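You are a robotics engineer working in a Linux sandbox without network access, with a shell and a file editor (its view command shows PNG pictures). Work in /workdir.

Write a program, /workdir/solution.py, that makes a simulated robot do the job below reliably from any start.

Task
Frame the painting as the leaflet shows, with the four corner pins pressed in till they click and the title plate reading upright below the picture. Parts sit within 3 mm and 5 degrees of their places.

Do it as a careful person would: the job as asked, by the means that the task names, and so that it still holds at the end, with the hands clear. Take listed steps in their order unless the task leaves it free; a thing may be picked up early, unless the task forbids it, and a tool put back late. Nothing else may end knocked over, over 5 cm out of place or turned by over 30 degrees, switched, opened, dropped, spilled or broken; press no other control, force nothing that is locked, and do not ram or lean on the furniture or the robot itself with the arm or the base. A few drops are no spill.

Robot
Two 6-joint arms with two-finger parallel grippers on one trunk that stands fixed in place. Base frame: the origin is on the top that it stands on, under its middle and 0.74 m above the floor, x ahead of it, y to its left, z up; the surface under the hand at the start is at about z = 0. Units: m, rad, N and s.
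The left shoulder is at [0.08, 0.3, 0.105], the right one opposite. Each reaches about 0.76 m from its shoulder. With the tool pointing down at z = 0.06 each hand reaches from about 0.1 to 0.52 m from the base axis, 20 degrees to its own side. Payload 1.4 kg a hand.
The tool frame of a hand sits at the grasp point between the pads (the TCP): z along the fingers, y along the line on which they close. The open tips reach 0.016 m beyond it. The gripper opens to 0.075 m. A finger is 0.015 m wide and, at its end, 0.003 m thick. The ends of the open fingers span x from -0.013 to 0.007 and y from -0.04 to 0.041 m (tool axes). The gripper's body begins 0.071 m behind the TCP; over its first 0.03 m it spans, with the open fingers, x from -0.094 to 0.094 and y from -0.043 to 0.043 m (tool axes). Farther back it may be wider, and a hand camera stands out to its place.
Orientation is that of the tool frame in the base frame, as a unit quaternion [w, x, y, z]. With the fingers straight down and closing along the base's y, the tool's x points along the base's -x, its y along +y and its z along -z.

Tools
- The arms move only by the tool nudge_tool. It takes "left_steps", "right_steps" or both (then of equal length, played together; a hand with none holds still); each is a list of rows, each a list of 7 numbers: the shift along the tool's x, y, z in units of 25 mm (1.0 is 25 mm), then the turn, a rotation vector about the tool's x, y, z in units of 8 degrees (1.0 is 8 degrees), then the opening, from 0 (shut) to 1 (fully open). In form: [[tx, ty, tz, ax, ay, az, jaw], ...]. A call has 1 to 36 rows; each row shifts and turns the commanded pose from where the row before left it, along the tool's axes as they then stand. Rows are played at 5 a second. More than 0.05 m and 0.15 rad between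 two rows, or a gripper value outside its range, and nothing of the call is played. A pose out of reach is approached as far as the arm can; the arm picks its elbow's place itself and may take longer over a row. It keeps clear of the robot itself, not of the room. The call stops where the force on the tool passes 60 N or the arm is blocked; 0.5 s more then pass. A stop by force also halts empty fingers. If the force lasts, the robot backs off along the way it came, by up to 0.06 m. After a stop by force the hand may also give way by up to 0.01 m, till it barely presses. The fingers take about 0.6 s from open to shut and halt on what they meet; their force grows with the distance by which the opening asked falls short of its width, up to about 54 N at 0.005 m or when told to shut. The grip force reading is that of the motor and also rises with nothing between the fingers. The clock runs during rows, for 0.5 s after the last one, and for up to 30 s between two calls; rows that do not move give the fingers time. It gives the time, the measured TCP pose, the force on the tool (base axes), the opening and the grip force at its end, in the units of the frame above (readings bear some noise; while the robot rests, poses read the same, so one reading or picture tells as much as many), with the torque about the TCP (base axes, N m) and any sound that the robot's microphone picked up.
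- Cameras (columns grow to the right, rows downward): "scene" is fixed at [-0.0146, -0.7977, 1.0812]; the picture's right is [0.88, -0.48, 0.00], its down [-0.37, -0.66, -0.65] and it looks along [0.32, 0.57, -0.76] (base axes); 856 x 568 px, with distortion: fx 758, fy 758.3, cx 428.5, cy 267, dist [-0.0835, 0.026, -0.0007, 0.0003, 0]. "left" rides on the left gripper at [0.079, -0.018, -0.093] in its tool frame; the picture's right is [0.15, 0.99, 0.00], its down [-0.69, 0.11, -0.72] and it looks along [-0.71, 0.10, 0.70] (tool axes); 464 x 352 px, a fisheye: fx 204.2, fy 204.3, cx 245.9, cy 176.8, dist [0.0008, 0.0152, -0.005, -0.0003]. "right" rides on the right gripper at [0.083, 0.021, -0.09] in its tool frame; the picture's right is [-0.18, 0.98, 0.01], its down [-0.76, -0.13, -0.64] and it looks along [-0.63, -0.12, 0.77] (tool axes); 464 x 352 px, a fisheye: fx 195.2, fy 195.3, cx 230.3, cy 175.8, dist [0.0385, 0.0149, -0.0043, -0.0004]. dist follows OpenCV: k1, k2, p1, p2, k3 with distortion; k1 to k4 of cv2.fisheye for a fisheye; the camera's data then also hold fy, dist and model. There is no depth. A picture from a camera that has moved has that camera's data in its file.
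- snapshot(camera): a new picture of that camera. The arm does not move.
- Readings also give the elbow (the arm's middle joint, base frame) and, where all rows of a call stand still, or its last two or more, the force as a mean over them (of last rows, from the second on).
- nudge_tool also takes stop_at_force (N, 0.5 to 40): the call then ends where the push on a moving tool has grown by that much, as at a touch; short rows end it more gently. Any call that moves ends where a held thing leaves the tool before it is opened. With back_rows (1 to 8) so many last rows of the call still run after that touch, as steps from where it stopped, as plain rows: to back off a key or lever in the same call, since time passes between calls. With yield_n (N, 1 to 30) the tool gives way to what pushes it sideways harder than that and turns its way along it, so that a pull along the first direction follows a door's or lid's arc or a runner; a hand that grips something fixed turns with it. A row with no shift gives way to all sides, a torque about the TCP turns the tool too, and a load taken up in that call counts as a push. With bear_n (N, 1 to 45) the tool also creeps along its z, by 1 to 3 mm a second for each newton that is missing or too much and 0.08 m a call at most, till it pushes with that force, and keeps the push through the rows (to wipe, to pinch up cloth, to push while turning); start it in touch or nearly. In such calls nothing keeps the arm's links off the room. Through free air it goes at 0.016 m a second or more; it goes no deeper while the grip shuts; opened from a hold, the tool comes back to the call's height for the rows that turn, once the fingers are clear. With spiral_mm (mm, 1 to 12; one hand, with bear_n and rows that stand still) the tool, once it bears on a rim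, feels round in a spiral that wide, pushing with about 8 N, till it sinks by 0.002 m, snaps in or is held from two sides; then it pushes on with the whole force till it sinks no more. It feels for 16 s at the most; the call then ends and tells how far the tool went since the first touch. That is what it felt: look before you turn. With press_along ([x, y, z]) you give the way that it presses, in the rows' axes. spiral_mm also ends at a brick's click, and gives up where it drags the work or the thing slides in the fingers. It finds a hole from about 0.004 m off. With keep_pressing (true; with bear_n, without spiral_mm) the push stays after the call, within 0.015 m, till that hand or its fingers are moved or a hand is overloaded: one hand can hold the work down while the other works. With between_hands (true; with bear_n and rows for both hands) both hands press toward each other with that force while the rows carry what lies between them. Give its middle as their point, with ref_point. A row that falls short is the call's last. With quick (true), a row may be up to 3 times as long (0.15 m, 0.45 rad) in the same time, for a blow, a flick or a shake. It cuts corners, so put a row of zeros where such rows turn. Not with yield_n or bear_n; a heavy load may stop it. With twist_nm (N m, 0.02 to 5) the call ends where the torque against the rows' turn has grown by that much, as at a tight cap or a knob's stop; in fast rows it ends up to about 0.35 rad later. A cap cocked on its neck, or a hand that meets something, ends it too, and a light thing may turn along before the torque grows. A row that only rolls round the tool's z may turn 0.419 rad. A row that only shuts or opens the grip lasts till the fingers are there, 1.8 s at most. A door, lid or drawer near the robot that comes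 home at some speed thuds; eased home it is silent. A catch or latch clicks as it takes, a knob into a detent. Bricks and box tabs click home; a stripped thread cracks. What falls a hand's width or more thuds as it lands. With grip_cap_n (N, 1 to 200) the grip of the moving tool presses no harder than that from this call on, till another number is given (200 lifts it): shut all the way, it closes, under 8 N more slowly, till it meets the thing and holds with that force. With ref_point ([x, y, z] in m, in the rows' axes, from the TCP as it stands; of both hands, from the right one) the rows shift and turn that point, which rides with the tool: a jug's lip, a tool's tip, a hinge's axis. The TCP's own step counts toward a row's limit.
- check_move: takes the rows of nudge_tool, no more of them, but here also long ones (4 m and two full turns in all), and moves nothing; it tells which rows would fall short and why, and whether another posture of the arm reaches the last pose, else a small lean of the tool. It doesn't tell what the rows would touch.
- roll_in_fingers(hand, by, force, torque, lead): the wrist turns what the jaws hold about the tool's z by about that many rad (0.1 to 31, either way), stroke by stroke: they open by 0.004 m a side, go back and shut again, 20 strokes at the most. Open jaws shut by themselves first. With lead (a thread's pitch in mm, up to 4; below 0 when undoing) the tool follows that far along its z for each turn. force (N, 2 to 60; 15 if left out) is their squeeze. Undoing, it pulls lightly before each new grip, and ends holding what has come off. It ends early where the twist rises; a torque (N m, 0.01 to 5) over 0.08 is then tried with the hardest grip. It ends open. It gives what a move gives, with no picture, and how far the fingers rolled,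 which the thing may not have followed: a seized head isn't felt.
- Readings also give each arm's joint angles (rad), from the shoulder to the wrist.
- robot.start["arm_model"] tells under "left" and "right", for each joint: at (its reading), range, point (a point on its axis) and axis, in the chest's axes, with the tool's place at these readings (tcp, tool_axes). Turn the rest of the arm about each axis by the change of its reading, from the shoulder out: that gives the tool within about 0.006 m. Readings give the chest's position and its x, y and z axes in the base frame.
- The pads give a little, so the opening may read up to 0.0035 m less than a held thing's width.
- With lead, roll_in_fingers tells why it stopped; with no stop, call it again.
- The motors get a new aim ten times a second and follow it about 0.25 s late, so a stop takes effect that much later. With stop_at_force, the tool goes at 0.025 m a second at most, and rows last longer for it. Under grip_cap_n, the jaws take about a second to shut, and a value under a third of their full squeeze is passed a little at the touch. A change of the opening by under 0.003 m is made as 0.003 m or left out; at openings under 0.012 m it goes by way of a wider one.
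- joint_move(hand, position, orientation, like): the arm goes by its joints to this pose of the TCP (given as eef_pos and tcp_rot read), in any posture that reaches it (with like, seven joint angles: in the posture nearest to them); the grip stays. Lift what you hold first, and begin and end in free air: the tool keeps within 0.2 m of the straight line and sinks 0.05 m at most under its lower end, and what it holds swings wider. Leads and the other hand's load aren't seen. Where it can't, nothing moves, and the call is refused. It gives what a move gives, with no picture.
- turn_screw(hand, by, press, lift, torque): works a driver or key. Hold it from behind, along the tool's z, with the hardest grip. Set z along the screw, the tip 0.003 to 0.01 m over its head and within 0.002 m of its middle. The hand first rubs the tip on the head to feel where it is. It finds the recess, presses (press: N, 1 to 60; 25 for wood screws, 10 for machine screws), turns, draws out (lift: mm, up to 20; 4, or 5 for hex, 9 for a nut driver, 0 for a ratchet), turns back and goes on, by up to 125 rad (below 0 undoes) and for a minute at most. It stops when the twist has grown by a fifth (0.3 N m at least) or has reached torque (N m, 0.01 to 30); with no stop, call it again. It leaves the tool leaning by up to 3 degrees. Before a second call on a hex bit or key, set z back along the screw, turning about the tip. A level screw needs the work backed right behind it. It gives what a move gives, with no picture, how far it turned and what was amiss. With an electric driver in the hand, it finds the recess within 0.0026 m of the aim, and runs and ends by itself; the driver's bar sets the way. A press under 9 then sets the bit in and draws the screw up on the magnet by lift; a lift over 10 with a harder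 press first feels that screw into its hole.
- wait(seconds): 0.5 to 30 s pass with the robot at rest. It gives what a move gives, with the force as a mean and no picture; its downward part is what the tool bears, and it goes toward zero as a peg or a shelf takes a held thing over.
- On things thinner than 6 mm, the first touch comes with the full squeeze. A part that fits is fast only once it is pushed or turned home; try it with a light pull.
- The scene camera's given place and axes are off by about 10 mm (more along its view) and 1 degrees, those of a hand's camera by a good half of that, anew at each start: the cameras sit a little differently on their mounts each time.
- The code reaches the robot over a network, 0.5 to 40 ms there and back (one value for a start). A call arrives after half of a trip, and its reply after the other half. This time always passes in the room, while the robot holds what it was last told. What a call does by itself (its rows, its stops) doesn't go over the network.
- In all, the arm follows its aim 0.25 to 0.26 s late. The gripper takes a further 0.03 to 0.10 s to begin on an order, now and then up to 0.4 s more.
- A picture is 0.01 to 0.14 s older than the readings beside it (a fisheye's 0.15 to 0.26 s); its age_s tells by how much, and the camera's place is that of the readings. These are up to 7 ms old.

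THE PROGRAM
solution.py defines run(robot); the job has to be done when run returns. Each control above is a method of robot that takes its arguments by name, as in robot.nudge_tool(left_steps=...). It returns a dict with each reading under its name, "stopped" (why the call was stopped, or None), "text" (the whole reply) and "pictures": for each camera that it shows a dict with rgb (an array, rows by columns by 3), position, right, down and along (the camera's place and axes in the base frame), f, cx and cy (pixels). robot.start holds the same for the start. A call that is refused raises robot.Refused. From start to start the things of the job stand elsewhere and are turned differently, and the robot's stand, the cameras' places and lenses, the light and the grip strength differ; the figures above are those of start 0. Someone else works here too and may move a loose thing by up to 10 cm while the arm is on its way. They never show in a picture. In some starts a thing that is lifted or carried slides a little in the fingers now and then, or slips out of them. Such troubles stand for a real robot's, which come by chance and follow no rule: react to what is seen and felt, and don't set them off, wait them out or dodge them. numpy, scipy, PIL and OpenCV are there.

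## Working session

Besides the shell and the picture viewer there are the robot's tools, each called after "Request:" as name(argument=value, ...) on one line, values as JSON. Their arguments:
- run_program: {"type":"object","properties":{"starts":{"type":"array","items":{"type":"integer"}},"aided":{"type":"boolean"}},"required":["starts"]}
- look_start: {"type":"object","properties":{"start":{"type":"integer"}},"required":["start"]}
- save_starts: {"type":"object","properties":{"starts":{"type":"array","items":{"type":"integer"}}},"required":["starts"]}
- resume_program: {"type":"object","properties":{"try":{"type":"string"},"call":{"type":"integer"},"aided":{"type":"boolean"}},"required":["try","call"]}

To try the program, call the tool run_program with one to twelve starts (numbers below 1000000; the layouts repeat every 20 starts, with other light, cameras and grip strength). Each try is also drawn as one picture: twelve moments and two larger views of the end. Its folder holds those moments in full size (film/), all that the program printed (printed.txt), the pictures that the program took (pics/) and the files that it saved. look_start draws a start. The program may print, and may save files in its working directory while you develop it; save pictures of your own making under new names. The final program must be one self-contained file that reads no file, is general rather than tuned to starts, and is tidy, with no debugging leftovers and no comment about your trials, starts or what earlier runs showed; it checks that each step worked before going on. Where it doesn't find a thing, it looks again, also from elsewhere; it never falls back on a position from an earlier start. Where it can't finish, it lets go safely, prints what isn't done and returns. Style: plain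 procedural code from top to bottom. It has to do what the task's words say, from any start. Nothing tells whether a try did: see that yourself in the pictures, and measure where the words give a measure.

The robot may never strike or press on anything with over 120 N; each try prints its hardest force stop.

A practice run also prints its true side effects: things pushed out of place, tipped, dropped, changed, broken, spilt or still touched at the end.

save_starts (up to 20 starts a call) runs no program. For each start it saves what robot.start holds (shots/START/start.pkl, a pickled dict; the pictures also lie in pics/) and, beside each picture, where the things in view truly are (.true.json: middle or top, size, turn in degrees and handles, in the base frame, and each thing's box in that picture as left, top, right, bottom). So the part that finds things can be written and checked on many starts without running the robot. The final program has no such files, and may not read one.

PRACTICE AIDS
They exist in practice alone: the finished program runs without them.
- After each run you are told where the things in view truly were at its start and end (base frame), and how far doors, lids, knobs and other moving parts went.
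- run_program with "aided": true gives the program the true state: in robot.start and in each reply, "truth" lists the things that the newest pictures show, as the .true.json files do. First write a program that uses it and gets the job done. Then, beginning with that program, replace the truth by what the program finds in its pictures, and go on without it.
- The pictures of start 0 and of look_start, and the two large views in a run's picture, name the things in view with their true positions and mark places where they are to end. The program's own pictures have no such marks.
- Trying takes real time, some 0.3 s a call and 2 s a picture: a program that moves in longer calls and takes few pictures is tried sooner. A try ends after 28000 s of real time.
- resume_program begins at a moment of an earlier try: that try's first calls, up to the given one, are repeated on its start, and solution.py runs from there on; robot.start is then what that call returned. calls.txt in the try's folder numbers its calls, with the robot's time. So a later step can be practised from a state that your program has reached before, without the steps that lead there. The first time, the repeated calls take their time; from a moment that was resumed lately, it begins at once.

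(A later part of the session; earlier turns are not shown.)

```bash
cd /workdir && cat src/00_head.py src/10_geometry.py src/20_room.py src/30_motion.py
```

```text
"""Frame the painting: long rails, short rails, four corner pins, then the title plate."""
import math
from functools import lru_cache
from itertools import product
from types import SimpleNamespace

import cv2
import numpy as np
from scipy.spatial.distance import cdist
from scipy.spatial.transform import Rotation

DEG = np.pi / 180
UP = np.array([0.0, 0.0, 1.0])
DOWN = np.diag([-1.0, 1.0, -1.0, 1.0])
FULL_OPENING = 0.075


# The kit's sizes at scale 1 (m); the scale is measured. Heights count from the top of the painting's mount.
KIT = [("long rail", "long", 2), ("short rail", "short", 2), ("title plate", "plate", 1), ("corner pin", "pin", 4)]
CANVAS = np.array([0.119, 0.089])
CANVAS_TOP = 0.0038
MOUNT = np.array([0.142, 0.112])
CORNER = np.array([0.132, 0.102])
BOARD = np.array([0.438, 0.164])
BOARD_TOP, TABLE_TOP = -0.009, -0.013
HOLE_RADIUS = 0.0035
SIGNS = [(-1, -1), (1, -1), (1, 1), (-1, 1)]
RAIL_HALF, RAIL_HEIGHT, NOTCH_HALF, OVERHANG, INLAY = 0.012, 0.018, 0.0125, 0.028, 0.0086
HEAD = [(0.0081, 0.0), (0.0081, 0.0098), (0.0063, 0.0129)]
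SHAFT = [(0.0026, 0.0), (0.0026, -0.0212), (0.0015, -0.0224)]
PLATE, TITLE = np.array([0.035, 0.008, 0.008]), "FAR TREES"
PEG, PEG_PLACE, PEG_HOLE = [(0.0022, 0.0), (0.0022, -0.008), (0.0015, -0.009)], 0.024, 0.0027
FIXTURES = [((-0.142, -0.112, -0.02), (0.142, 0.112, 0.0)), ((-0.119, -0.089, -0.02), (0.119, 0.089, CANVAS_TOP)),
            ((-0.424, -0.012, -0.02), (-0.35, 0.012, 0.005)), ((0.36, -0.121, -0.02), (0.394, 0.121, 0.021))]
# A finger's sections: distance behind the tip, near and far edge along the hand's x, thickness.
FINGER_SECTIONS = [(0.0, 0.005, -0.005, 0.003), (0.003, 0.007, -0.008, 0.003), (0.008, 0.007, -0.012, 0.005),
                   (0.014, 0.007, -0.017, 0.006), (0.022, 0.007, -0.023, 0.008), (0.034, 0.007, -0.033, 0.012),
                   (0.05, 0.007, -0.05, 0.019), (0.07, 0.007, -0.085, 0.025), (0.085, 0.007, -0.093, 0.025)]
# ---------------------------------------------------------------- poses and cameras

def rot(vector):
    return cv2.Rodrigues(np.asarray(vector, float))[0]


def rotvec(matrix):
    return Rotation.from_matrix(matrix[:3, :3]).as_rotvec()


def frame(place=(0, 0, 0), axes=None):
    pose = np.eye(4)
    pose[:3, 3] = place
    if axes is not None:
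        pose[:3, :3] = axes
    return pose


def turn(x=0.0, y=0.0, z=0.0):
    return frame(axes=rot([x, y, z]))


def flat(x, y, z, yaw):
    return frame((x, y, z), rot([0, 0, yaw]))


def inv(pose):
    return frame(-pose[:3, :3].T @ pose[:3, 3], pose[:3, :3].T)


def put(pose, points):
    return np.asarray(points, float) @ pose[:3, :3].T + pose[:3, 3]


def nudged(pose, change):
    """The pose after a shift and a turn in its own axes."""
    return pose @ frame(change[:3], rot(change[3:6]))


def raised(pose, height):
    return frame((0, 0, height)) @ pose


def heading(pose):
    return np.arctan2(pose[1, 0], pose[0, 0])


def wrapped(angle, period=2 * np.pi):
    return (angle + period / 2) % period - period / 2


def norm(vectors):
    return np.linalg.norm(vectors, axis=-1)


def unit(vectors):
    return vectors / (norm(vectors)[..., None] + 1e-12)


def within(points, half):
    return (np.abs(points[..., :2]) < half).all(-1)


def stated_pose(picture):
    """The camera's pose as the robot states it."""
    u, _, v = np.linalg.svd(np.array([picture["right"], picture["down"], picture["along"]]).T)
    return frame(picture["position"], u @ v)


def project(picture, points):
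    """Pixels of points given in the camera's frame."""
    x, y, z = points[..., 0], points[..., 1], points[..., 2]
    k = picture["dist"]
    if picture["model"] == "fisheye":
        radius = np.hypot(x, y) + 1e-12
        angle = np.arctan2(radius, z)
        a = np.minimum(angle * angle, 2.5)
        gain = angle * (1 + a * (k[0] + a * (k[1] + a * (k[2] + a * k[3])))) / radius
        u, v = x * gain, y * gain
    else:
        x, y = x / np.maximum(z, 1e-3), y / np.maximum(z, 1e-3)
        a = np.minimum(x * x + y * y, 1.5)
        gain = 1 + a * (k[0] + a * (k[1] + a * k[4]))
        u = x * gain + 2 * k[2] * x * y + k[3] * (a + 2 * x * x)
        v = y * gain + k[2] * (a + 2 * y * y) + 2 * k[3] * x * y
    return np.stack([picture["cx"] + picture["f"] * u, picture["cy"] + picture["fy"] * v], -1)


def rays(picture, pixels):
    """Unit directions of pixels in the camera's frame."""
    pixels = np.asarray(pixels, float)
    lens = np.array([[picture["f"], 0, picture["cx"]], [0, picture["fy"], picture["cy"]], [0, 0, 1]])
    undistort = cv2.fisheye.undistortPoints if picture["model"] == "fisheye" else cv2.undistortPoints
    plain = undistort(pixels.reshape(-1, 1, 2), lens, np.asarray(picture["dist"], float)).reshape(-1, 2)
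    return unit(np.c_[plain, np.ones(len(plain))]).reshape(pixels.shape[:-1] + (3,))


# ---------------------------------------------------------------- arm kinematics
# Joints here are: swing, shoulder, elbow, wrist pitch, wrist side tilt and roll.

USED_JOINTS = [0, 1, 3, 4, 5, 6]


def make_arm(start, name):
    """Link lengths and joint ranges of one arm, from the robot's own model."""
    model = start["arm_model"][name]
    point = np.array(model["point"])[USED_JOINTS] + start["chest position"]
    axis = np.array(model["axis"])[USED_JOINTS]
    tool = frame(np.add(model["tcp"], start["chest position"]), np.array(model["tool_axes"]).T)
    wrist = point[4] + axis[4] * ((point[5] - point[4]) @ axis[4])
    ahead = np.cross(axis[1], UP)
    hand_ahead = axis[4] * np.sign(axis[4] @ ahead)
    hand_up = np.cross(hand_ahead, axis[1])
    arm = SimpleNamespace(
        name=name, side=np.sign(point[0][1]), base=np.r_[point[0][:2], point[1][2]],
        shoulder=(point[1] - point[0]) @ ahead, upper=norm(point[2] - point[1]), fore=norm(point[3] - point[2]),
        drop=np.array([(wrist - point[3]) @ hand_ahead, 0, (wrist - point[3]) @ hand_up]),
        wrist=put(inv(tool), wrist), offset=np.zeros(6), stand=frame(), tip=frame((0, 0, 0.0155)), mount=None,
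        aim=read_pose(start, name), jaw=start[name + "_opening"], held=None, cast=np.ones(3))
    arm.sense = np.sign([axis[0][2], 1, axis[2] @ axis[1], axis[3] @ axis[1], axis[4] @ hand_ahead, -axis[5] @ tool[:3, 2]])
    arm.zero = joints_of(arm, tool) - arm.sense * np.array(model["at"])[USED_JOINTS]
    arm.low, arm.high = arm.zero + np.sort(arm.sense * np.array(model["range"])[USED_JOINTS].T, axis=0)
    return arm


def read_pose(reply, name):
    w, x, y, z = reply[name + "_tcp_rot"]
    return frame(reply[name + "_eef_pos"], Rotation.from_quat([x, y, z, w]).as_matrix())


def joints_of(arm, tool):
    """Joint angles for a pose of the TCP; the elbow is straight where the pose is too far off."""
    x, y, z = put(tool, arm.wrist) - arm.base
    swing = math.atan2(y, x)
    axes = rot([0, 0, -swing]) @ tool[:3, :3] @ DOWN[:3, :3]
    pitch = math.atan2(axes[0, 2], axes[2, 2])
    side = -math.asin(min(1.0, max(-1.0, axes[1, 2])))
    roll = math.atan2(axes[1, 0], axes[1, 1])
    out, _, up = np.array([math.hypot(x, y) - arm.shoulder, 0, z]) - rot([0, pitch, 0]) @ arm.drop
    bend = (out ** 2 + up ** 2 - arm.upper ** 2 - arm.fore ** 2) / (2 * arm.upper * arm.fore)
    elbow = math.acos(min(1.0, max(-1.0, bend)))
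    shoulder = math.atan2(out, up) - math.atan2(arm.fore * math.sin(elbow), arm.upper + arm.fore * math.cos(elbow))
    return np.array([swing, shoulder, elbow, pitch - shoulder - elbow, side, roll])


def links_of(arm, joints):
    """Shoulder, elbow, wrist pitch joint and wrist centre."""
    swing, shoulder, elbow, wrist = joints[:4]
    steps = [[arm.shoulder, 0, 0], [arm.upper * math.sin(shoulder), 0, arm.upper * math.cos(shoulder)],
             [arm.fore * math.sin(shoulder + elbow), 0, arm.fore * math.cos(shoulder + elbow)],
             rot([0, shoulder + elbow + wrist, 0]) @ arm.drop]
    return np.cumsum(steps, axis=0) @ rot([0, 0, swing]).T + arm.base


def tool_of(arm, joints):
    axes = (rot([0, 0, joints[0]]) @ rot([0, joints[1] + joints[2] + joints[3], 0])
            @ rot([joints[4], 0, 0]) @ rot([0, 0, joints[5]]) @ DOWN[:3, :3])
    return frame(links_of(arm, joints)[3] - axes @ arm.wrist, axes)


def hand_of(arm, joints):
    """Where the fingertips truly are when the motors read these joints."""
    return arm.stand @ tool_of(arm, joints + arm.offset) @ arm.tip


def joints_for(arm, hand):
    return joints_of(arm, inv(arm.stand) @ hand @ inv(arm.tip)) - arm.offset


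def slack(arm, joints):
    """How far the nearest joint is from its end or the elbow from being stretched (rad)."""
    return min((joints - arm.low).min(), (arm.high - joints).min(), joints[2] - 0.3)


# ---------------------------------------------------------------- keeping clear of things

def block(pose, low, high):
    """An obstacle: a box between two corners given in the pose's frame."""
    low, high = np.array(low, float), np.array(high, float)
    return inv(pose @ frame((low + high) / 2)), (high - low) / 2


def distance_to(obstacle, points):
    over = np.abs(put(obstacle[0], points)) - obstacle[1]
    return norm(np.maximum(over, 0)) + np.minimum(over.max(-1), 0)


def gap(balls, obstacles):
    """The least room between balls (x, y, z, radius) and obstacles."""
    return min([(distance_to(o, balls[:, :3]) - balls[:, 3]).min() for o in obstacles], default=1.0)


def moved(pose, balls):
    return np.c_[put(pose, balls[:, :3]), balls[:, 3]]


@lru_cache
def hand_balls(opening):
    """Fingers and gripper body as balls in the hand's frame, whose origin lies between the fingertips."""
    balls = []
    for back, near, far, thick in FINGER_SECTIONS:
        for x, side in product(np.linspace(near - thick / 2, far + thick / 2, 4), (-1, 1)):
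            balls.append([x, side * (opening + thick) / 2, -max(back, thick / 2, -1.1 * x), thick / 2])
    balls += [[x, y, -0.105, 0.014] for x in (-0.005, -0.043, -0.081) for y in (-0.03, 0.0, 0.03)]
    balls += [[-0.044, 0, -back, 0.032] for back in (0.13, 0.17)]
    return np.array(balls)


def hand_shape(arm, opening):
    camera = put(arm.mount, (0, 0, -0.016))
    stalk = np.linspace(camera, [-0.044, 0, -0.135], 5)[1:4]
    return np.vstack([hand_balls(round(opening, 3)), np.c_[stalk, [0.008] * 3], np.r_[camera, 0.017]])


def link_balls(arm, joints):
    shoulder, elbow, pitch, wrist = put(arm.stand, links_of(arm, joints + arm.offset))
    motor = wrist + 0.045 * rot([0, 0, joints[0]]) @ rot([0, joints[1:4].sum(), 0])[:, 0]
    centres = np.vstack([np.linspace(shoulder, elbow, 6), np.linspace(elbow, pitch, 6)[1:], wrist, motor])
    return np.c_[centres, np.full(len(centres), 0.04)]


def leaflet(job):
    return block(job.board @ frame((0, 0.17, TABLE_TOP)) @ turn(x=-35 * DEG), (-0.211, 0, 0), (0.211, 0.025, 0.33))


def furniture(job):
    """What stands about and has to be given a wide berth: leaflet, wall, shelves, the robot's mast and the arms' feet."""
    things = [leaflet(job),
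              block(flat(*job.board[:3, 3], -np.pi / 2), (-2, 0.37, -1), (2, 1, 1)),
              block(job.board, (-1, -0.3, -1), (-0.62, 1, 1)),
              block(frame(), (-0.2, -0.06, -0.1), (0.06, 0.06, 0.9))]
    return things + [block(frame(arm.base), (-0.05, -0.04, -0.2), (0.042, 0.04, 0.0)) for arm in job.arms]


def fixtures(job):
    """The painting and the two holder blocks on the board."""
    return [block(pose, np.multiply(low, job.scale), np.multiply(high, job.scale))
            for pose, (low, high) in zip([job.painting] * 2 + [job.board] * 2, FIXTURES)]


def floors(job):
    return [block(job.board, np.r_[-BOARD, -0.1] * job.scale, np.r_[BOARD, BOARD_TOP] * job.scale),
            block(job.board, (-2, -2, -0.5), (2, 2, TABLE_TOP * job.scale))]


def clutter(job, but=None):
    """Fixtures, a margin over the canvas, and all parts that lie somewhere."""
    lying = [part for part in job.parts if part is not but and part.pose is not None and part.grip is None]
    canvas = block(job.painting, np.r_[-CANVAS, 0] * job.scale, np.r_[CANVAS, CANVAS_TOP + 0.0018] * job.scale)
    return fixtures(job) + [canvas] + [block(part.pose, low * job.scale, high * job.scale)
                                       for part in lying for low, high in part.boxes]


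def part_balls(job, part):
    """A part as balls in its own frame."""
    balls = []
    for low, high in part.boxes:
        radius = np.sort(high - low)[1] / 2
        inset = np.minimum(radius, (high - low) / 2)
        count = 2 + int(norm(high - low - 2 * inset) / max(radius, 0.006))
        balls += [[*centre, radius] for centre in np.linspace(low + inset, high - inset, count)]
    return np.array(balls) * job.scale


def other(job, arm):
    return job.arms[arm is job.arms[0]]


def elbow_room(job, arm, joints, opening, load=None, alone=False):
    """The room that the arm and its load have from the furniture and from the robot itself."""
    shape = hand_shape(arm, opening) if load is None else np.vstack([hand_shape(arm, opening), load])
    hand, links = moved(hand_of(arm, joints), shape), link_balls(arm, joints)
    mate = other(job, arm)
    theirs = np.vstack([link_balls(mate, mate.joints), moved(hand_now(mate), hand_shape(mate, mate.jaw)[::-3])])
    mine = np.vstack([hand, links[4:]])
    apart = [(cdist(a[:, :3], b[:, :3]) - a[:, 3, None] - b[:, 3]).min() for a, b in ((mine, theirs), (hand, links[:6]))]
    return min(gap(mine, furniture(job)), 1.0 if alone else apart[0] - 0.015, apart[1])


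def load_of(job, arm):
    return None if arm.held is None else moved(arm.held.grip, part_balls(job, arm.held))


# ---------------------------------------------------------------- moving

SETTLING_ROWS = 2


class Trouble(Exception):
    """A step did not work out."""


def hand_now(arm):
    return hand_of(arm, arm.joints)


def take_readings(job, reply):
    job.clicks += any(sound in str(reply.get("heard")) for sound in ("snap", "click"))
    for arm in job.arms:
        arm.joints = arm.zero + arm.sense * np.array(reply[arm.name + "_joint angles"])[USED_JOINTS]
        arm.opening = reply[arm.name + "_opening"]
        arm.force = np.array(reply.get(arm.name + "_mean force", reply[arm.name + "_wrist_force"]))


def play(job, arm, path, jaw=None, **options):
    """Command a list of postures, one a row, and let the arm come to rest. Returns the reply, with "cut" set if it ended early."""
    arm.jaw = min(max(arm.jaw if jaw is None else jaw, 0.0), FULL_OPENING)
    rows = []
    for joints in [*path] + [path[-1]] * SETTLING_ROWS:
        goal = tool_of(arm, joints)
        shift, spin = (goal - arm.aim)[:3, 3], rotvec(inv(arm.aim) @ goal)
        count = 1 + int(max(norm(shift) / 0.045, norm(spin) / 0.14))
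        for i in range(count):
            axes = arm.aim[:3, :3] @ rot(spin * i / count)
            rows.append(np.r_[shift @ axes / count / 0.025, spin / count / (8 * DEG), arm.jaw / FULL_OPENING].tolist())
        arm.aim = goal
    for first in range(0, len(rows), 36):
        reply = job.robot.nudge_tool(**{arm.name + "_steps": rows[first:first + 36]}, **options)
        take_readings(job, reply)
        reply["cut"] = bool(reply["stopped"]) or "out of reach" in reply["text"]
        if reply["cut"] or "bear_n" in options:
            arm.aim = tool_of(arm, arm.joints)
            break
    return reply


def aimed(arm):
    return joints_of(arm, arm.aim)


def set_jaw(job, arm, opening, **options):
    play(job, arm, [aimed(arm)], opening, **options)


def line(arm, start, goal, step=0.012):
    """Postures along a straight line between two poses of the hand."""
    spin = rotvec(inv(start) @ goal)
    count = 1 + int(max(norm((goal - start)[:3, 3]), 0.15 * norm(spin)) / step)
    return [joints_for(arm, frame(start[:3, 3] * (1 - t) + goal[:3, 3] * t, start[:3, :3] @ rot(spin * t)))
            for t in np.linspace(0, 1, count + 1)[1:]]


def glide(job, arm, goal, step=0.012, **options):
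    """Move the hand in a straight line from where it truly is, allowing for the lag by which it trails its command."""
    lag = aimed(arm) - arm.joints
    return play(job, arm, [joints + lag for joints in line(arm, hand_now(arm), goal, step)], **options)


def shift(job, arm, by, step=0.012, **options):
    """Move the hand's command by a vector without turning it."""
    start = hand_of(arm, aimed(arm))
    return play(job, arm, line(arm, start, frame(by) @ start, step), **options)


def steer(job, arm, point, target, tolerance, tries):
    """Bring a point of the hand to a target in free air, by the readings. Tells whether it got there."""
    for attempt in range(tries + 1):
        miss = target - put(hand_now(arm), point)
        if norm(miss * [1, 1, 0.7]) < tolerance:
            return True
        if attempt == tries or attempt and arm.force[2] > 12:
            return False
        shift(job, arm, miss * (0.5 if attempt else 0.8), 0.006)


def swing(arm, start, goal, arch):
    """Postures eased from one to another, with the shoulder lifting the hand by an arch on the way."""
    a, b = tool_of(arm, start), tool_of(arm, goal)
    turning = max(norm(rotvec(inv(a) @ b)), np.abs(goal - start).max(), 2 * arch)
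    count = 2 + int(max(norm((a - b)[:3, 3]) / 0.028, turning / 0.09))
    t = (1 - np.cos(np.linspace(0, np.pi, count + 1)[1:, None])) / 2
    path = start + (goal - start) * t
    path[:, 1] -= arch * 2 * np.sqrt(t * (1 - t))[:, 0]
    return list(np.clip(path, arm.low + 0.02, arm.high - 0.02))


def is_free(job, arm, path):
    """Whether a path keeps a safe distance from everything; near its ends, as much as they do."""
    load, things = load_of(job, arm), clutter(job) + floors(job)
    opening = max(arm.jaw, arm.opening)
    shape = hand_shape(arm, opening) if load is None else np.vstack([hand_shape(arm, opening), load])

    def room(joints):
        return np.array([gap(moved(hand_of(arm, joints), shape), things), elbow_room(job, arm, joints, opening, load)])

    ends = [(joints, room(joints) - 0.004) for joints in (path[0], path[-1])]
    return all((room(joints) >= np.min([[0.025] * 2] + [had + 0.03 * np.abs(joints - end).max() for end, had in ends], axis=0)).all()
               for joints in path[2::4] + path[::4] + path[1::2])


def posture(arm, bearing, radius, height, lean=0.0, roll=0.0):
    """Joints that put the fingertips at a bearing and radius from the arm's foot, leaning outward."""
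    return joints_for(arm, flat(*arm.base[:2], height, bearing) @ frame((radius, 0, 0)) @ turn(y=-lean) @ turn(z=roll) @ DOWN)


def find_way(job, arm, goal):
    """A path through free air to a posture, or None."""
    start = aimed(arm)
    for attempt in range(150):
        stops = [start, goal]
        for share in ([], [0.5], [0.0, 1.0])[(attempt > 3) + (attempt > 50)]:
            near = start + (goal - start) * share
            via = posture(arm, near[0], *job.dice.uniform([0.25, 0.1, 0.1], [0.42, 0.18, 0.4]), near[5])
            stops.insert(-1, np.clip(via + job.dice.normal(size=6) * [0.25, 0, 0, 0, 0.2, 0.6], arm.low + 0.05, arm.high - 0.05))
        path = [joints for a, b in zip(stops, stops[1:]) for joints in swing(arm, a, b, 0.1 * (attempt % 4))]
        if is_free(job, arm, [start] + path):
            return path + [goal]
    return None


def follow(job, arm, path, jaw=None):
    if path is None:
        raise Trouble(f"the {arm.name} arm has no free way")
    reply = play(job, arm, path, jaw)
    if reply["cut"]:
        raise Trouble(f"the {arm.name} arm was held up: {reply['stopped'] or 'out of reach'}")


def travel(job, arm, goal, jaw=None):
    follow(job, arm, find_way(job, arm, goal), jaw)


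def park(job, arm):
    goal = posture(arm, arm.side * 25 * DEG, 0.27, 0.16, 0.25)
    if np.abs(goal - arm.joints).max() > 0.05:
        travel(job, arm, goal)
```

```bash
cd /workdir && cat src/40_vision.py src/58_parts.py src/59_holes.py
```

```text
# ---------------------------------------------------------------- pictures

def make_view(job, name, picture):
    """A picture with the best known pose of its camera, and the part of it that the robot leaves clear."""
    arm = next((arm for arm in job.arms if arm.name == name), None)
    rgb = np.float32(picture["rgb"] / (1 if arm is None else arm.cast))
    view = SimpleNamespace(picture=picture, rgb=rgb, log=np.log(rgb + 10), arm=arm, pose=stated_pose(picture))
    if arm is None:
        view.clear = np.ones(rgb.shape[:2], np.uint8)
    else:
        view.joints, view.pose = arm.joints, hand_now(arm) @ arm.mount
        view.clear = hand_mask(arm, picture, arm.opening)
    for mate in job.arms:
        if mate is not arm:
            blot(view.clear, picture, inv(view.pose) @ hand_now(mate), hand_solids(mate.opening))
            balls = np.vstack([link_balls(mate, mate.joints), moved(hand_now(mate), hand_shape(mate, 0)[-6:])])
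            blot(view.clear, picture, inv(view.pose), [ball[:3] + ball[3] * np.array(list(product((-0.8, 0.8), repeat=3))) for ball in balls])
    view.clear[:2] = view.clear[-2:] = view.clear[:, :2] = view.clear[:, -2:] = 0
    return view


def hand_solids(opening):
    """The gripper as convex pieces, each given by its corners."""
    solids = [list(product((0.007, -0.093), (y, y + 0.025), (-0.083, -0.13))) for y in (-0.05, -0.025, 0, 0.025)]
    for side, pair in product((-1, 1), zip(FINGER_SECTIONS, FINGER_SECTIONS[1:])):
        solids.append([(x, side * (opening / 2 + y), -back) for back, near, far, thick in pair
                       for x in (near, far) for y in (0, thick)])
    return solids


def blot(clear, picture, pose, solids):
    for solid in solids:
        corners = put(pose, solid)
        if (unit(corners)[:, 2] > 0.3).any():
            hull = cv2.convexHull(np.int32(project(picture, corners) * 16))
            cv2.fillConvexPoly(clear, hull, 0, shift=4)
            cv2.polylines(clear, [hull], True, 0, 2, shift=4)


def hand_mask(arm, picture, opening):
    """The part of a hand camera's picture that neither the lens's rim nor the gripper hides."""
    height, width = picture["rgb"].shape[:2]
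    clear = cv2.circle(np.zeros((height, width), np.uint8), (int(picture["cx"]), int(picture["cy"])), width // 2 - 10, 1, -1)
    blot(clear, picture, inv(arm.mount), hand_solids(opening))
    return clear


def look(job, name):
    return make_view(job, name, job.robot.snapshot(camera=name)["pictures"][name])


def from_above(eye, target):
    return unit(eye - target)[2]


def unblocked(eye, points, balls):
    """Which points have none of the balls between them and the eye."""
    way, centres = unit(points - eye), balls[:, :3] - eye
    along = way @ centres.T
    return ~((norm(centres) ** 2 - along ** 2 < (balls[:, 3] + 0.002) ** 2) & (along > 0) & (along < norm(points - eye)[:, None])).any(1)


def go_and_look(job, arm, points, distance, liking=from_above, height=0.06, farthest=1.5):
    """Bring a hand's camera to where it sees the points well, the first one above all. Returns a view or None."""
    picture = arm.lens
    blank = SimpleNamespace(picture=picture, clear=cv2.erode(hand_mask(arm, picture, FULL_OPENING), np.ones((21, 21)), borderValue=0))
    bearing = math.atan2(*(points[0] - arm.base)[1::-1])
    mate, options = other(job, arm), []
    theirs = np.vstack([link_balls(mate, mate.joints), moved(hand_now(mate), hand_shape(mate, mate.opening))])
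    for lean, side, roll, x, y, away in job.dice.uniform([-0.5, -1, -2, -0.7, -0.8, 0.9], [1.1, 1, 2, 0.7, 0.1, farthest], (1800, 6)):
        hand = flat(*points[0], bearing) @ turn(y=-lean) @ turn(x=side) @ turn(z=roll) @ DOWN
        hand = hand @ frame(-put(arm.mount, unit(np.array([x, y, 1])) * distance * away))
        joints = joints_for(arm, hand)
        if slack(arm, joints) > 0.08:
            blank.pose = hand @ arm.mount
            cost = 0.4 * away + 0.03 * np.abs(joints - arm.joints).max()
            seen = in_sight(blank, points) & unblocked(blank.pose[:3, 3], points, theirs)
            options.append((2 * seen.mean() + liking(blank.pose[:3, 3], points[0]) - cost, joints, hand))
    shape, things, ways = hand_shape(arm, FULL_OPENING), clutter(job), 0
    for _, joints, hand in sorted(options, key=lambda option: -option[0]):
        balls = moved(hand, shape)
        if gap(balls, floors(job)) > height and gap(balls, things) > 0.02 and elbow_room(job, arm, joints, FULL_OPENING) > 0.025:
            path, ways = find_way(job, arm, joints), ways + 1
            if path is not None:
                follow(job, arm, path, FULL_OPENING)
                return look(job, arm.name)
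            if ways == 3:
                break
    return None


def pixels(view, points):
    return project(view.picture, put(inv(view.pose), points))


def sample(image, at):
    """The image's values at any array of pixel positions."""
    count = at.size // 2
    padded = np.zeros((count // 128 + 1, 128, 2), np.float32)
    padded.reshape(-1, 2)[:count] = at.reshape(-1, 2)
    values = cv2.remap(image, padded, None, cv2.INTER_LINEAR).reshape((-1,) + image.shape[2:])
    return values[:count].reshape(at.shape[:-1] + image.shape[2:])


def in_sight(view, points):
    return sample(view.clear, pixels(view, points)) > 0


def on_plane(view, at, pose):
    """Where the rays through pixels meet the pose's x-y plane, in that pose's frame."""
    camera = inv(pose) @ view.pose
    way = rays(view.picture, at) @ camera[:3, :3].T
    return camera[:3, 3] - way * (camera[2, 3] / np.minimum(way[..., 2:], -1e-3))


def grid(half, cell):
    """Points of a flat grid round the origin; x runs along the columns, y along the rows."""
    x, y = np.meshgrid(*[np.arange(-round(h / cell), round(h / cell) + 1) * cell for h in half])
    return np.stack([x, y, 0 * x], -1)


def blur(image, sigma):
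    return cv2.GaussianBlur(np.float32(image), (0, 0), sigma)


def hues(log):
    """Redness and yellowness, which shadows leave nearly alone."""
    return np.stack([log[..., 0] - log[..., 1], log[..., 1] - log[..., 2]], -1)


def warmth(log):
    return log @ np.float32([1, -0.7, -0.3])


def brass(log):
    """Yellowness that is neither that of red wood nor that of green grass."""
    red = log[..., 0] - log[..., 1]
    return log[..., 1] - log[..., 2] - 0.8 * red + 4 * np.minimum(red + 0.04, 0)


def solve(residuals, count, steps=6):
    """Robust Gauss-Newton. residuals(x) gives (measured, prior) terms in units of their expected error."""
    x = np.zeros(count)
    for i in range(steps):
        measured, prior = residuals(x)
        both = np.r_[measured, prior]
        slope = np.stack([np.concatenate(residuals(x + 1e-6 * e)) - both for e in np.eye(count)], 1) / 1e-6
        spread = max(1.5, 1.5 * np.median(np.abs(measured))) if len(measured) and i < steps - 2 else 1.5
        weight = np.r_[1 / (1 + (measured / spread) ** 2), np.ones(len(prior))]
        normal = slope.T @ (slope * weight[:, None])
        x = x - np.linalg.solve(normal, slope.T @ (both * weight))
    return x, normal


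# ---------------------------------------------------------------- fitting outlines
# An outline is an array of rows: point, direction along the edge, direction across it and the kind of edge.

ANY_STEP, WARMER, BRIGHTER, GOLD_LINE, LESS_GOLD = range(5)


def edge(a, b, across, kind, spacing=0.004):
    a, b = np.array(a, float), np.array(b, float)
    count = max(2, int(norm(b - a) / spacing))
    points = a + (b - a) * (np.arange(count)[:, None] + 0.5) / count
    return np.c_[points, np.tile(np.r_[unit(b - a), across, kind], (count, 1))]


def rim(centre, radius, kind=BRIGHTER, count=16):
    angle = np.arange(count) * 2 * np.pi / count
    out = np.c_[np.cos(angle), np.sin(angle), 0 * angle]
    return np.c_[centre + radius * out, np.cross(UP, out), out, np.full(count, kind)]


def edge_strength(before, middle, after, level, kind):
    """How much colours sampled across an edge look like its kind. The first axis runs over the edge's points."""
    strength = np.zeros(before.shape[:-1], np.float32)
    for which in np.unique(kind):
        rows = kind == which
        if which in (ANY_STEP, BRIGHTER):
            rise = (after[rows] - before[rows]) / (level[rows] + 10)
            strength[rows] = 0.6 * (norm(rise) / np.sqrt(3) if which == ANY_STEP else rise.mean(-1))
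        elif which == GOLD_LINE:
            strength[rows] = np.log((middle[rows] + 10) / ((before[rows] + after[rows]) / 2 + 10)) @ np.float32([0, 1.5, -0.75])
        else:
            a, b = np.log(before[rows] + 10), np.log(after[rows] + 10)
            strength[rows] = 1.2 * warmth(b - a) if which == WARMER else 0.8 * (brass(a) - brass(b))
            strength[rows] += (0.25 if which == WARMER else 0.08) * abs(b - a)[..., 1]
    return strength


def edges_in(view, pose, outline):
    """The outline's points that are in sight, their kinds, their pixels and steps across them of a pixel or a millimetre."""
    outline = outline[in_sight(view, put(pose, outline[:, :3]))]
    points = outline[:, :3]
    at = pixels(view, put(pose, points))
    normal = unit(pixels(view, put(pose, points + 1e-4 * outline[:, 3:6])) - at)[:, ::-1] * [1, -1]
    normal[((pixels(view, put(pose, points + 1e-4 * outline[:, 6:9])) - at) * normal).sum(1) < 0] *= -1
    step = np.maximum(1, 0.0008 * view.picture["f"] / norm(put(pose, points) - view.pose[:3, 3]))
    return points, outline[:, 9], at, normal * step[:, None]


def trace(view, pose, outline, reach):
    """Search the picture across each edge point. Returns points, normals, pixels found and how many were in sight."""
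    points, kind, at, normal = edges_in(view, pose, outline)
    offsets = np.arange(-reach - 1.5, reach + 1.6, 0.5)
    strip = at[:, None] + offsets[:, None] * normal[:, None]
    rgb = np.mean([sample(view.rgb, strip + k * normal[:, None, ::-1] * [1, -1]) for k in (-1, 0, 1)], axis=0)
    strength = edge_strength(rgb[:, :-4], rgb[:, 2:-2], rgb[:, 4:], rgb.mean(1, keepdims=True), kind)
    best = (strength[:, 1:-1] * (1 - 0.4 * (offsets[3:-3] / reach) ** 2)).argmax(1) + 1
    before, peak, after = (strength[np.arange(len(at)), best + k] for k in (-1, 0, 1))
    found = at + normal * (offsets[best + 2] + 0.25 * (after - before) / np.maximum(2 * peak - before - after, 1e-6))[:, None]
    good = (peak > 0.03) & (peak >= before) & (peak >= after) & (sample(view.clear, found) > 0)
    return points[good], (normal / norm(normal)[:, None] ** 2)[good], found[good], len(at)


def search(dice, views, pose, outline_for, leeway, rounds):
    """Try many poses round a guess and keep the one whose outline lies on the clearest edges. Returns it and its score."""
    total = np.zeros(6)
    for _ in range(rounds):
        changes = dice.normal(size=(250, 6)) * 10 ** dice.uniform(-1, 0.2, (250, 1)) * (dice.uniform(size=(250, 6)) < 0.4) * leeway
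        changes[0] = 0
        strengths = [np.zeros((5, len(changes)))]
        for view in views:
            points, kind, _, normal = edges_in(view, pose, outline_for(put(inv(pose), view.pose[:3, 3])))
            tried = points[:, None] + changes[:, :3] + np.cross(changes[:, 3:], points[:, None])
            at = project(view.picture, np.float32(put(inv(view.pose) @ pose, tried)))
            before, middle, after = (sample(view.rgb, at + k * normal[:, None]) for k in (-1.5, 0, 1.5))
            strengths.append(np.tanh(edge_strength(before, middle, after, middle, kind) / 0.15) * sample(view.clear, at))
        scores = np.vstack(strengths).mean(0) - 0.004 * (((total + changes) / leeway) ** 2).sum(1)
        pose, total = nudged(pose, changes[scores.argmax()]), total + changes[scores.argmax()]
    return pose, scores.max()


def fit(views, pose, outline_for, leeway, reaches, expected=None):
    """Fit a thing's pose to its edges in the views. leeway is the expected error of each of its six freedoms.

    Returns the pose and the share of the outline in sight that was found where it should be.
    """
    first = pose if expected is None else expected
    for reach in reaches:
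        traces = [trace(view, pose, outline_for(put(inv(pose), view.pose[:3, 3])), reach) for view in views]

        def residuals(change):
            tried = nudged(pose, change)
            off = inv(first) @ tried
            misses = [((pixels(view, put(tried, points)) - found) * normal).sum(1)
                      for view, (points, normal, found, _) in zip(views, traces)]
            return np.concatenate(misses) / (0.15 * reach), np.r_[off[:3, 3], rotvec(off)] / leeway

        change, _ = solve(residuals, 6)
        misses = np.abs(residuals(change)[0]) * 0.15 * reach
        pose = nudged(pose, change)
    return pose, (misses < 0.8).sum() / max(20, sum(t[3] for t in traces))




# ---------------------------------------------------------------- the parts
# A rail's frame lies in the middle of its underside, a pin's under its head, the plate's under its block; z is up
# once the part is in place, and x runs along rails and plate.

def make_part(name, kind):
    part = SimpleNamespace(name=name, kind=kind, pose=None, grip=None, seat=None, done=False)
    if kind == "pin":
        boxes = [((-0.0085, -0.0085, 0), (0.0085, 0.0085, HEAD[-1][1])), ((-0.003, -0.003, SHAFT[-1][1]), (0.003, 0.003, 0))]
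        part.solids = [turned(HEAD), turned(SHAFT)]
    elif kind == "plate":
        boxes = [(PLATE * [-1, -1, 0], PLATE), ((-PEG_PLACE - 0.002, -0.002, PEG[-1][1]), (PEG_PLACE + 0.002, 0.002, -0.005))]
        part.solids = [np.array(list(product(*zip(*boxes[0]))))] + [turned(PEG) + (x, 0, 0) for x in (-PEG_PLACE, PEG_PLACE)]
    else:
        part.span = CORNER[int(kind == "short")]
        end, lap = part.span + OVERHANG, RAIL_HEIGHT / 2 * (kind == "short")
        stretches = [(-end, -part.span - NOTCH_HALF), (NOTCH_HALF - part.span, part.span - NOTCH_HALF), (part.span + NOTCH_HALF, end)]
        boxes = [((a, -RAIL_HALF, 0), (b, RAIL_HALF, RAIL_HEIGHT)) for a, b in stretches]
        boxes.append(((-end, -RAIL_HALF, lap), (end, RAIL_HALF, lap + RAIL_HEIGHT / 2)))
    part.boxes, part.is_rail = np.array(boxes), kind not in ("pin", "plate")
    part.points = rail_edges(kind)[:, :3] if part.is_rail else np.vstack(part.solids)
    part.middle = (part.points.min(0) + part.points.max(0)) / 2 if kind != "pin" else UP * 0.004
    return part


def turned(profile):
    """Points of a round body given by radii and heights."""
    return np.vstack([rim(UP * height, radius, count=24)[:, :3] for radius, height in profile])


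@lru_cache
def rail_edges(kind):
    """A rail's edges as an outline, with the normals of the two faces that meet at each point."""
    span, side = CORNER[int(kind == "short")], np.array([0, RAIL_HALF, 0])
    half = [(span + OVERHANG, 0), (span + OVERHANG, 1), (span + NOTCH_HALF, 1), (span + NOTCH_HALF, 0.5),
            (span - NOTCH_HALF, 0.5), (span - NOTCH_HALF, 1)]
    corners = half + [(-x, z) for x, z in half[::-1]]
    if kind == "short":
        corners = [(x, 1 - z) for x, z in corners[::-1]]
    corners = np.array([(x, 0, z * RAIL_HEIGHT) for x, z in corners])
    normals = unit(np.cross(corners - np.roll(corners, -1, 0), side))
    pieces = []
    for a, b, normal, last in zip(corners, np.roll(corners, -1, 0), normals, np.roll(normals, 1, 0)):
        pieces += [(edge(a + k * side, b + k * side, UP, ANY_STEP, 0.008), normal, unit(k * side)) for k in (-1, 1)]
        pieces.append((edge(a - side, a + side, UP, ANY_STEP, 0.004), last, normal))
    for k in (-1, 1):
        inlay = edge((0.022 - span, k * INLAY, RAIL_HEIGHT), (span - 0.022, k * INLAY, RAIL_HEIGHT), unit(side), GOLD_LINE, 0.007)
        pieces += [(inlay, UP, UP), (rim((k * span, 0, RAIL_HEIGHT / (1 + (kind != "short"))), HOLE_RADIUS), UP, UP)]
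    return np.vstack([np.c_[rows, np.tile(np.r_[a, b], (len(rows), 1))] for rows, a, b in pieces])


def hidden(eye, points, boxes):
    """Which points have one of the boxes between them and the eye."""
    way = eye - points + 1e-9
    a, b = (boxes[:, None, 0] + 3e-4 - points) / way, (boxes[:, None, 1] - 3e-4 - points) / way
    return (np.maximum(a, b).min(-1).clip(max=1) > np.minimum(a, b).max(-1).clip(min=0)).any(0)


def rail_outline(part, eye, by_colour):
    rows = rail_edges(part.kind).copy()
    first, second = (((eye - rows[:, :3]) * rows[:, k:k + 3]).sum(1) > 0 for k in (10, 13))
    rows[first & ~second, 6:9] = -rows[first & ~second, 13:16]
    rows[second & ~first, 6:9] = -rows[second & ~first, 10:13]
    crease = first & second & (rows[:, 9] == ANY_STEP)
    rows[crease, 6:9] = rows[crease, 10:13] - rows[crease, 13:16]
    if by_colour:
        rows[first != second, 9] = WARMER
    return rows[(first | second) & ~hidden(eye, rows[:, :3], part.boxes), :10]


def silhouette(solids, eye, kind):
    """The outer edge of a group of convex bodies."""
    ahead = unit(-eye)
    right = unit(np.cross(ahead, [0.31, 0.53, 0.79]))
    axes = np.c_[right, np.cross(ahead, right)]

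    def flatten(points):
        return np.float32((points - eye) @ axes / ((points - eye) @ ahead)[:, None] * norm(eye) * 1000)

    hulls = [solid[cv2.convexHull(flatten(solid), returnPoints=False).ravel()] for solid in solids]
    rows = []
    for hull in hulls:
        steps = np.roll(hull, -1, 0) - hull
        starts = np.r_[0, np.cumsum(norm(steps @ axes))]
        marks = np.arange(0.0007, starts[-1], 0.0015)
        which = np.searchsorted(starts, marks) - 1
        points = hull[which] + steps[which] * ((marks - starts[which]) / np.diff(starts)[which])[:, None]
        outer = [all(cv2.pointPolygonTest(flatten(o), point.tolist(), True) < -0.7 for o in hulls if o is not hull)
                 for point in flatten(points)]
        rows.append(np.c_[points, unit(steps[which]), unit(np.cross(steps[which], ahead)), np.full(len(points), kind)][outer])
    return np.vstack(rows)


def outline_of(job, part, local, by_colour, pose=None):
    """A part's outline for any eye, in a frame where the part has the local pose, less what rails hide of it at a pose."""
    rails = [rail for rail in job.parts if rail.is_rail and rail is not part and rail.pose is not None and pose is not None]

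    def outline_for(eye):
        eye = put(inv(local), eye) / job.scale
        if part.is_rail:
            rows = rail_outline(part, eye, by_colour)
        else:
            rows = silhouette(part.solids, eye, LESS_GOLD if by_colour else ANY_STEP)
        for rail in rails:
            there = put(inv(rail.pose) @ pose, np.vstack([eye, rows[:, :3]]) * job.scale) / job.scale
            rows = rows[~hidden(there[0], there[1:], rail.boxes)]
        return np.c_[put(local, rows[:, :3] * job.scale), rows[:, 3:6] @ local[:3, :3].T, rows[:, 6:9] @ local[:3, :3].T, rows[:, 9]]
    return outline_for


def length_axis(part, pose):
    return pose[:3, 2 if part.kind == "pin" else 0]


def level_frame(part, pose):
    """A level frame at the part, with x along its length."""
    along = length_axis(part, pose)
    return flat(*put(pose, part.middle), math.atan2(along[1], along[0]))


def locate(job, part, views, guess, pivot, leeway, rounds=5):
    """Find a part near a guess. leeway gives the doubt along and about the pivot's axes, in mm and degrees.

    A rail's pivot has its x along the rail. Returns the pose and a score from 0 (nothing like it) to 1.
    """
    leeway = np.multiply(leeway, [0.001] * 3 + [DEG] * 3)
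    local = inv(pivot) @ guess
    rough, exact = (outline_of(job, part, local, by_colour, guess) for by_colour in (True, False))
    start, _ = search(job.dice, views, pivot, rough, leeway, rounds)
    along = shift_by_holes(job, part, views, start @ local) if part.is_rail else None
    if along is not None:
        start, leeway[0] = frame(along) @ start, 0.0003
        pivot = pivot @ frame(((inv(pivot) @ start)[0, 3], 0, 0))
        start, _ = search(job.dice, views, start, rough, leeway / 2, 2)
    leeway = leeway if part.is_rail else leeway / 4
    start, _ = fit(views, start, rough, leeway, (2,), pivot)
    start, _ = fit(views, start, exact, leeway, (1.5, 1.5), pivot)
    return start @ local, search(job.dice, views, start, rough, leeway * 1e-3, 1)[1]


# ---------------------------------------------------------------- holes as point marks

def darkness(view, pose, points, radius):
    """How much darker than all round it the picture is at each point of the pose's frame; zero where that is not in sight."""
    ring = np.vstack([np.zeros(3), rim(np.zeros(3), 1.8 * radius, count=8)[:, :3]])
    at = project(view.picture, np.float32(put(inv(view.pose) @ pose, points[:, None] + ring)))
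    light = sample(blur(view.log[..., 0], 0.8), at)
    return np.tanh(np.maximum(light[:, 1:].min(1) - light[:, 0], 0) / 0.4) * sample(view.clear, at).all(1)


def find_hole(views, pose, radius, reach):
    """Find a hole within reach (x, y, z) of a pose. Returns its middle and how many views show it."""
    points = np.stack(np.meshgrid(*[np.arange(-r, r + 1e-6, 0.001) for r in reach]), -1).reshape(-1, 3)
    dark = np.array([darkness(view, pose, points, radius) for view in views])
    best = (dark.sum(0) - 3 * norm(points)).argmax()
    shown, pose = [view for view, seen in zip(views, dark[:, best]) if seen > 0.3], pose @ frame(points[best])
    if shown:
        leeway = np.r_[np.clip(reach, 1e-5, 0.002), [1e-4] * 3]
        pose, _ = fit(shown, pose, lambda eye: rim(np.zeros(3), radius, count=24), leeway, (2, 1.5))
    return pose[:3, 3], len(shown)


def holes_of(job, part, pose):
    """The upper ends of a rail's two pin holes."""
    return put(pose, np.array([[k * part.span, 0, RAIL_HEIGHT / (1 + (part.kind == "long"))] for k in (-1, 1)]) * job.scale)


def shift_by_holes(job, part, views, pose):
    """The shift along its length that brings a rail's holes to where the views show them, or None."""
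    places = grid((0.08, 0.002), 0.001)
    dark = [max(0.0, pose[2, 2]) * np.max([darkness(view, pose, places.reshape(-1, 3) + hole, HOLE_RADIUS * job.scale) for view in views], axis=0)
            for hole in holes_of(job, part, frame())]
    dark, shifts = np.reshape(dark, (2,) + places.shape[:2]).max(1), places[0, :, 0]
    worth = np.where(np.abs(shifts) < 0.024, dark.sum(0), 2 * dark.min(0)) - 5 * np.abs(shifts)
    return pose[:3, 0] * shifts[worth.argmax()] if worth.max() > 0.45 else None


# ---------------------------------------------------------------- reading the plate

@lru_cache
def lettering():
    """The title as it stands on the plate's face, in half millimetres, bottom row first."""
    image = cv2.putText(np.zeros((200, 900), np.uint8), TITLE, (20, 150), cv2.FONT_HERSHEY_SIMPLEX, 4, 255, 16)
    x, y, width, height = cv2.boundingRect(image)
    return blur(np.pad(cv2.resize(image[y:y + height, x:x + width][::-1], (111, 17), interpolation=cv2.INTER_AREA), 3), 1.3)


def read_title(job, pose, view):
    """How much the plate's face looks like the title, upright and upside down; None where the view does not show the face."""
    face = put(pose, (grid((0.034, 0.009), 0.0005) + UP * PLATE[2]) * job.scale)
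    if unit(view.pose[:3, 3] - pose[:3, 3]) @ pose[:3, 2] < 0.35 or in_sight(view, face).mean() < 0.8:
        return None
    ink = -sample(grey(view), pixels(view, face))
    return np.array([cv2.matchTemplate(way_up, lettering(), cv2.TM_CCOEFF_NORMED).max() for way_up in (ink, ink[::-1, ::-1].copy())])


def with_title(job, part, pose, score, view):
    """Turn a plate's pose the way that its title reads, and let the title count toward its score."""
    likeness = read_title(job, pose, view) if part.kind == "plate" else None
    if likeness is None:
        return pose, score
    return pose @ turn(z=np.pi * (likeness[1] > max(0.4, likeness[0] + 0.05))), score + 0.5 * (likeness.max() - 0.4)
```

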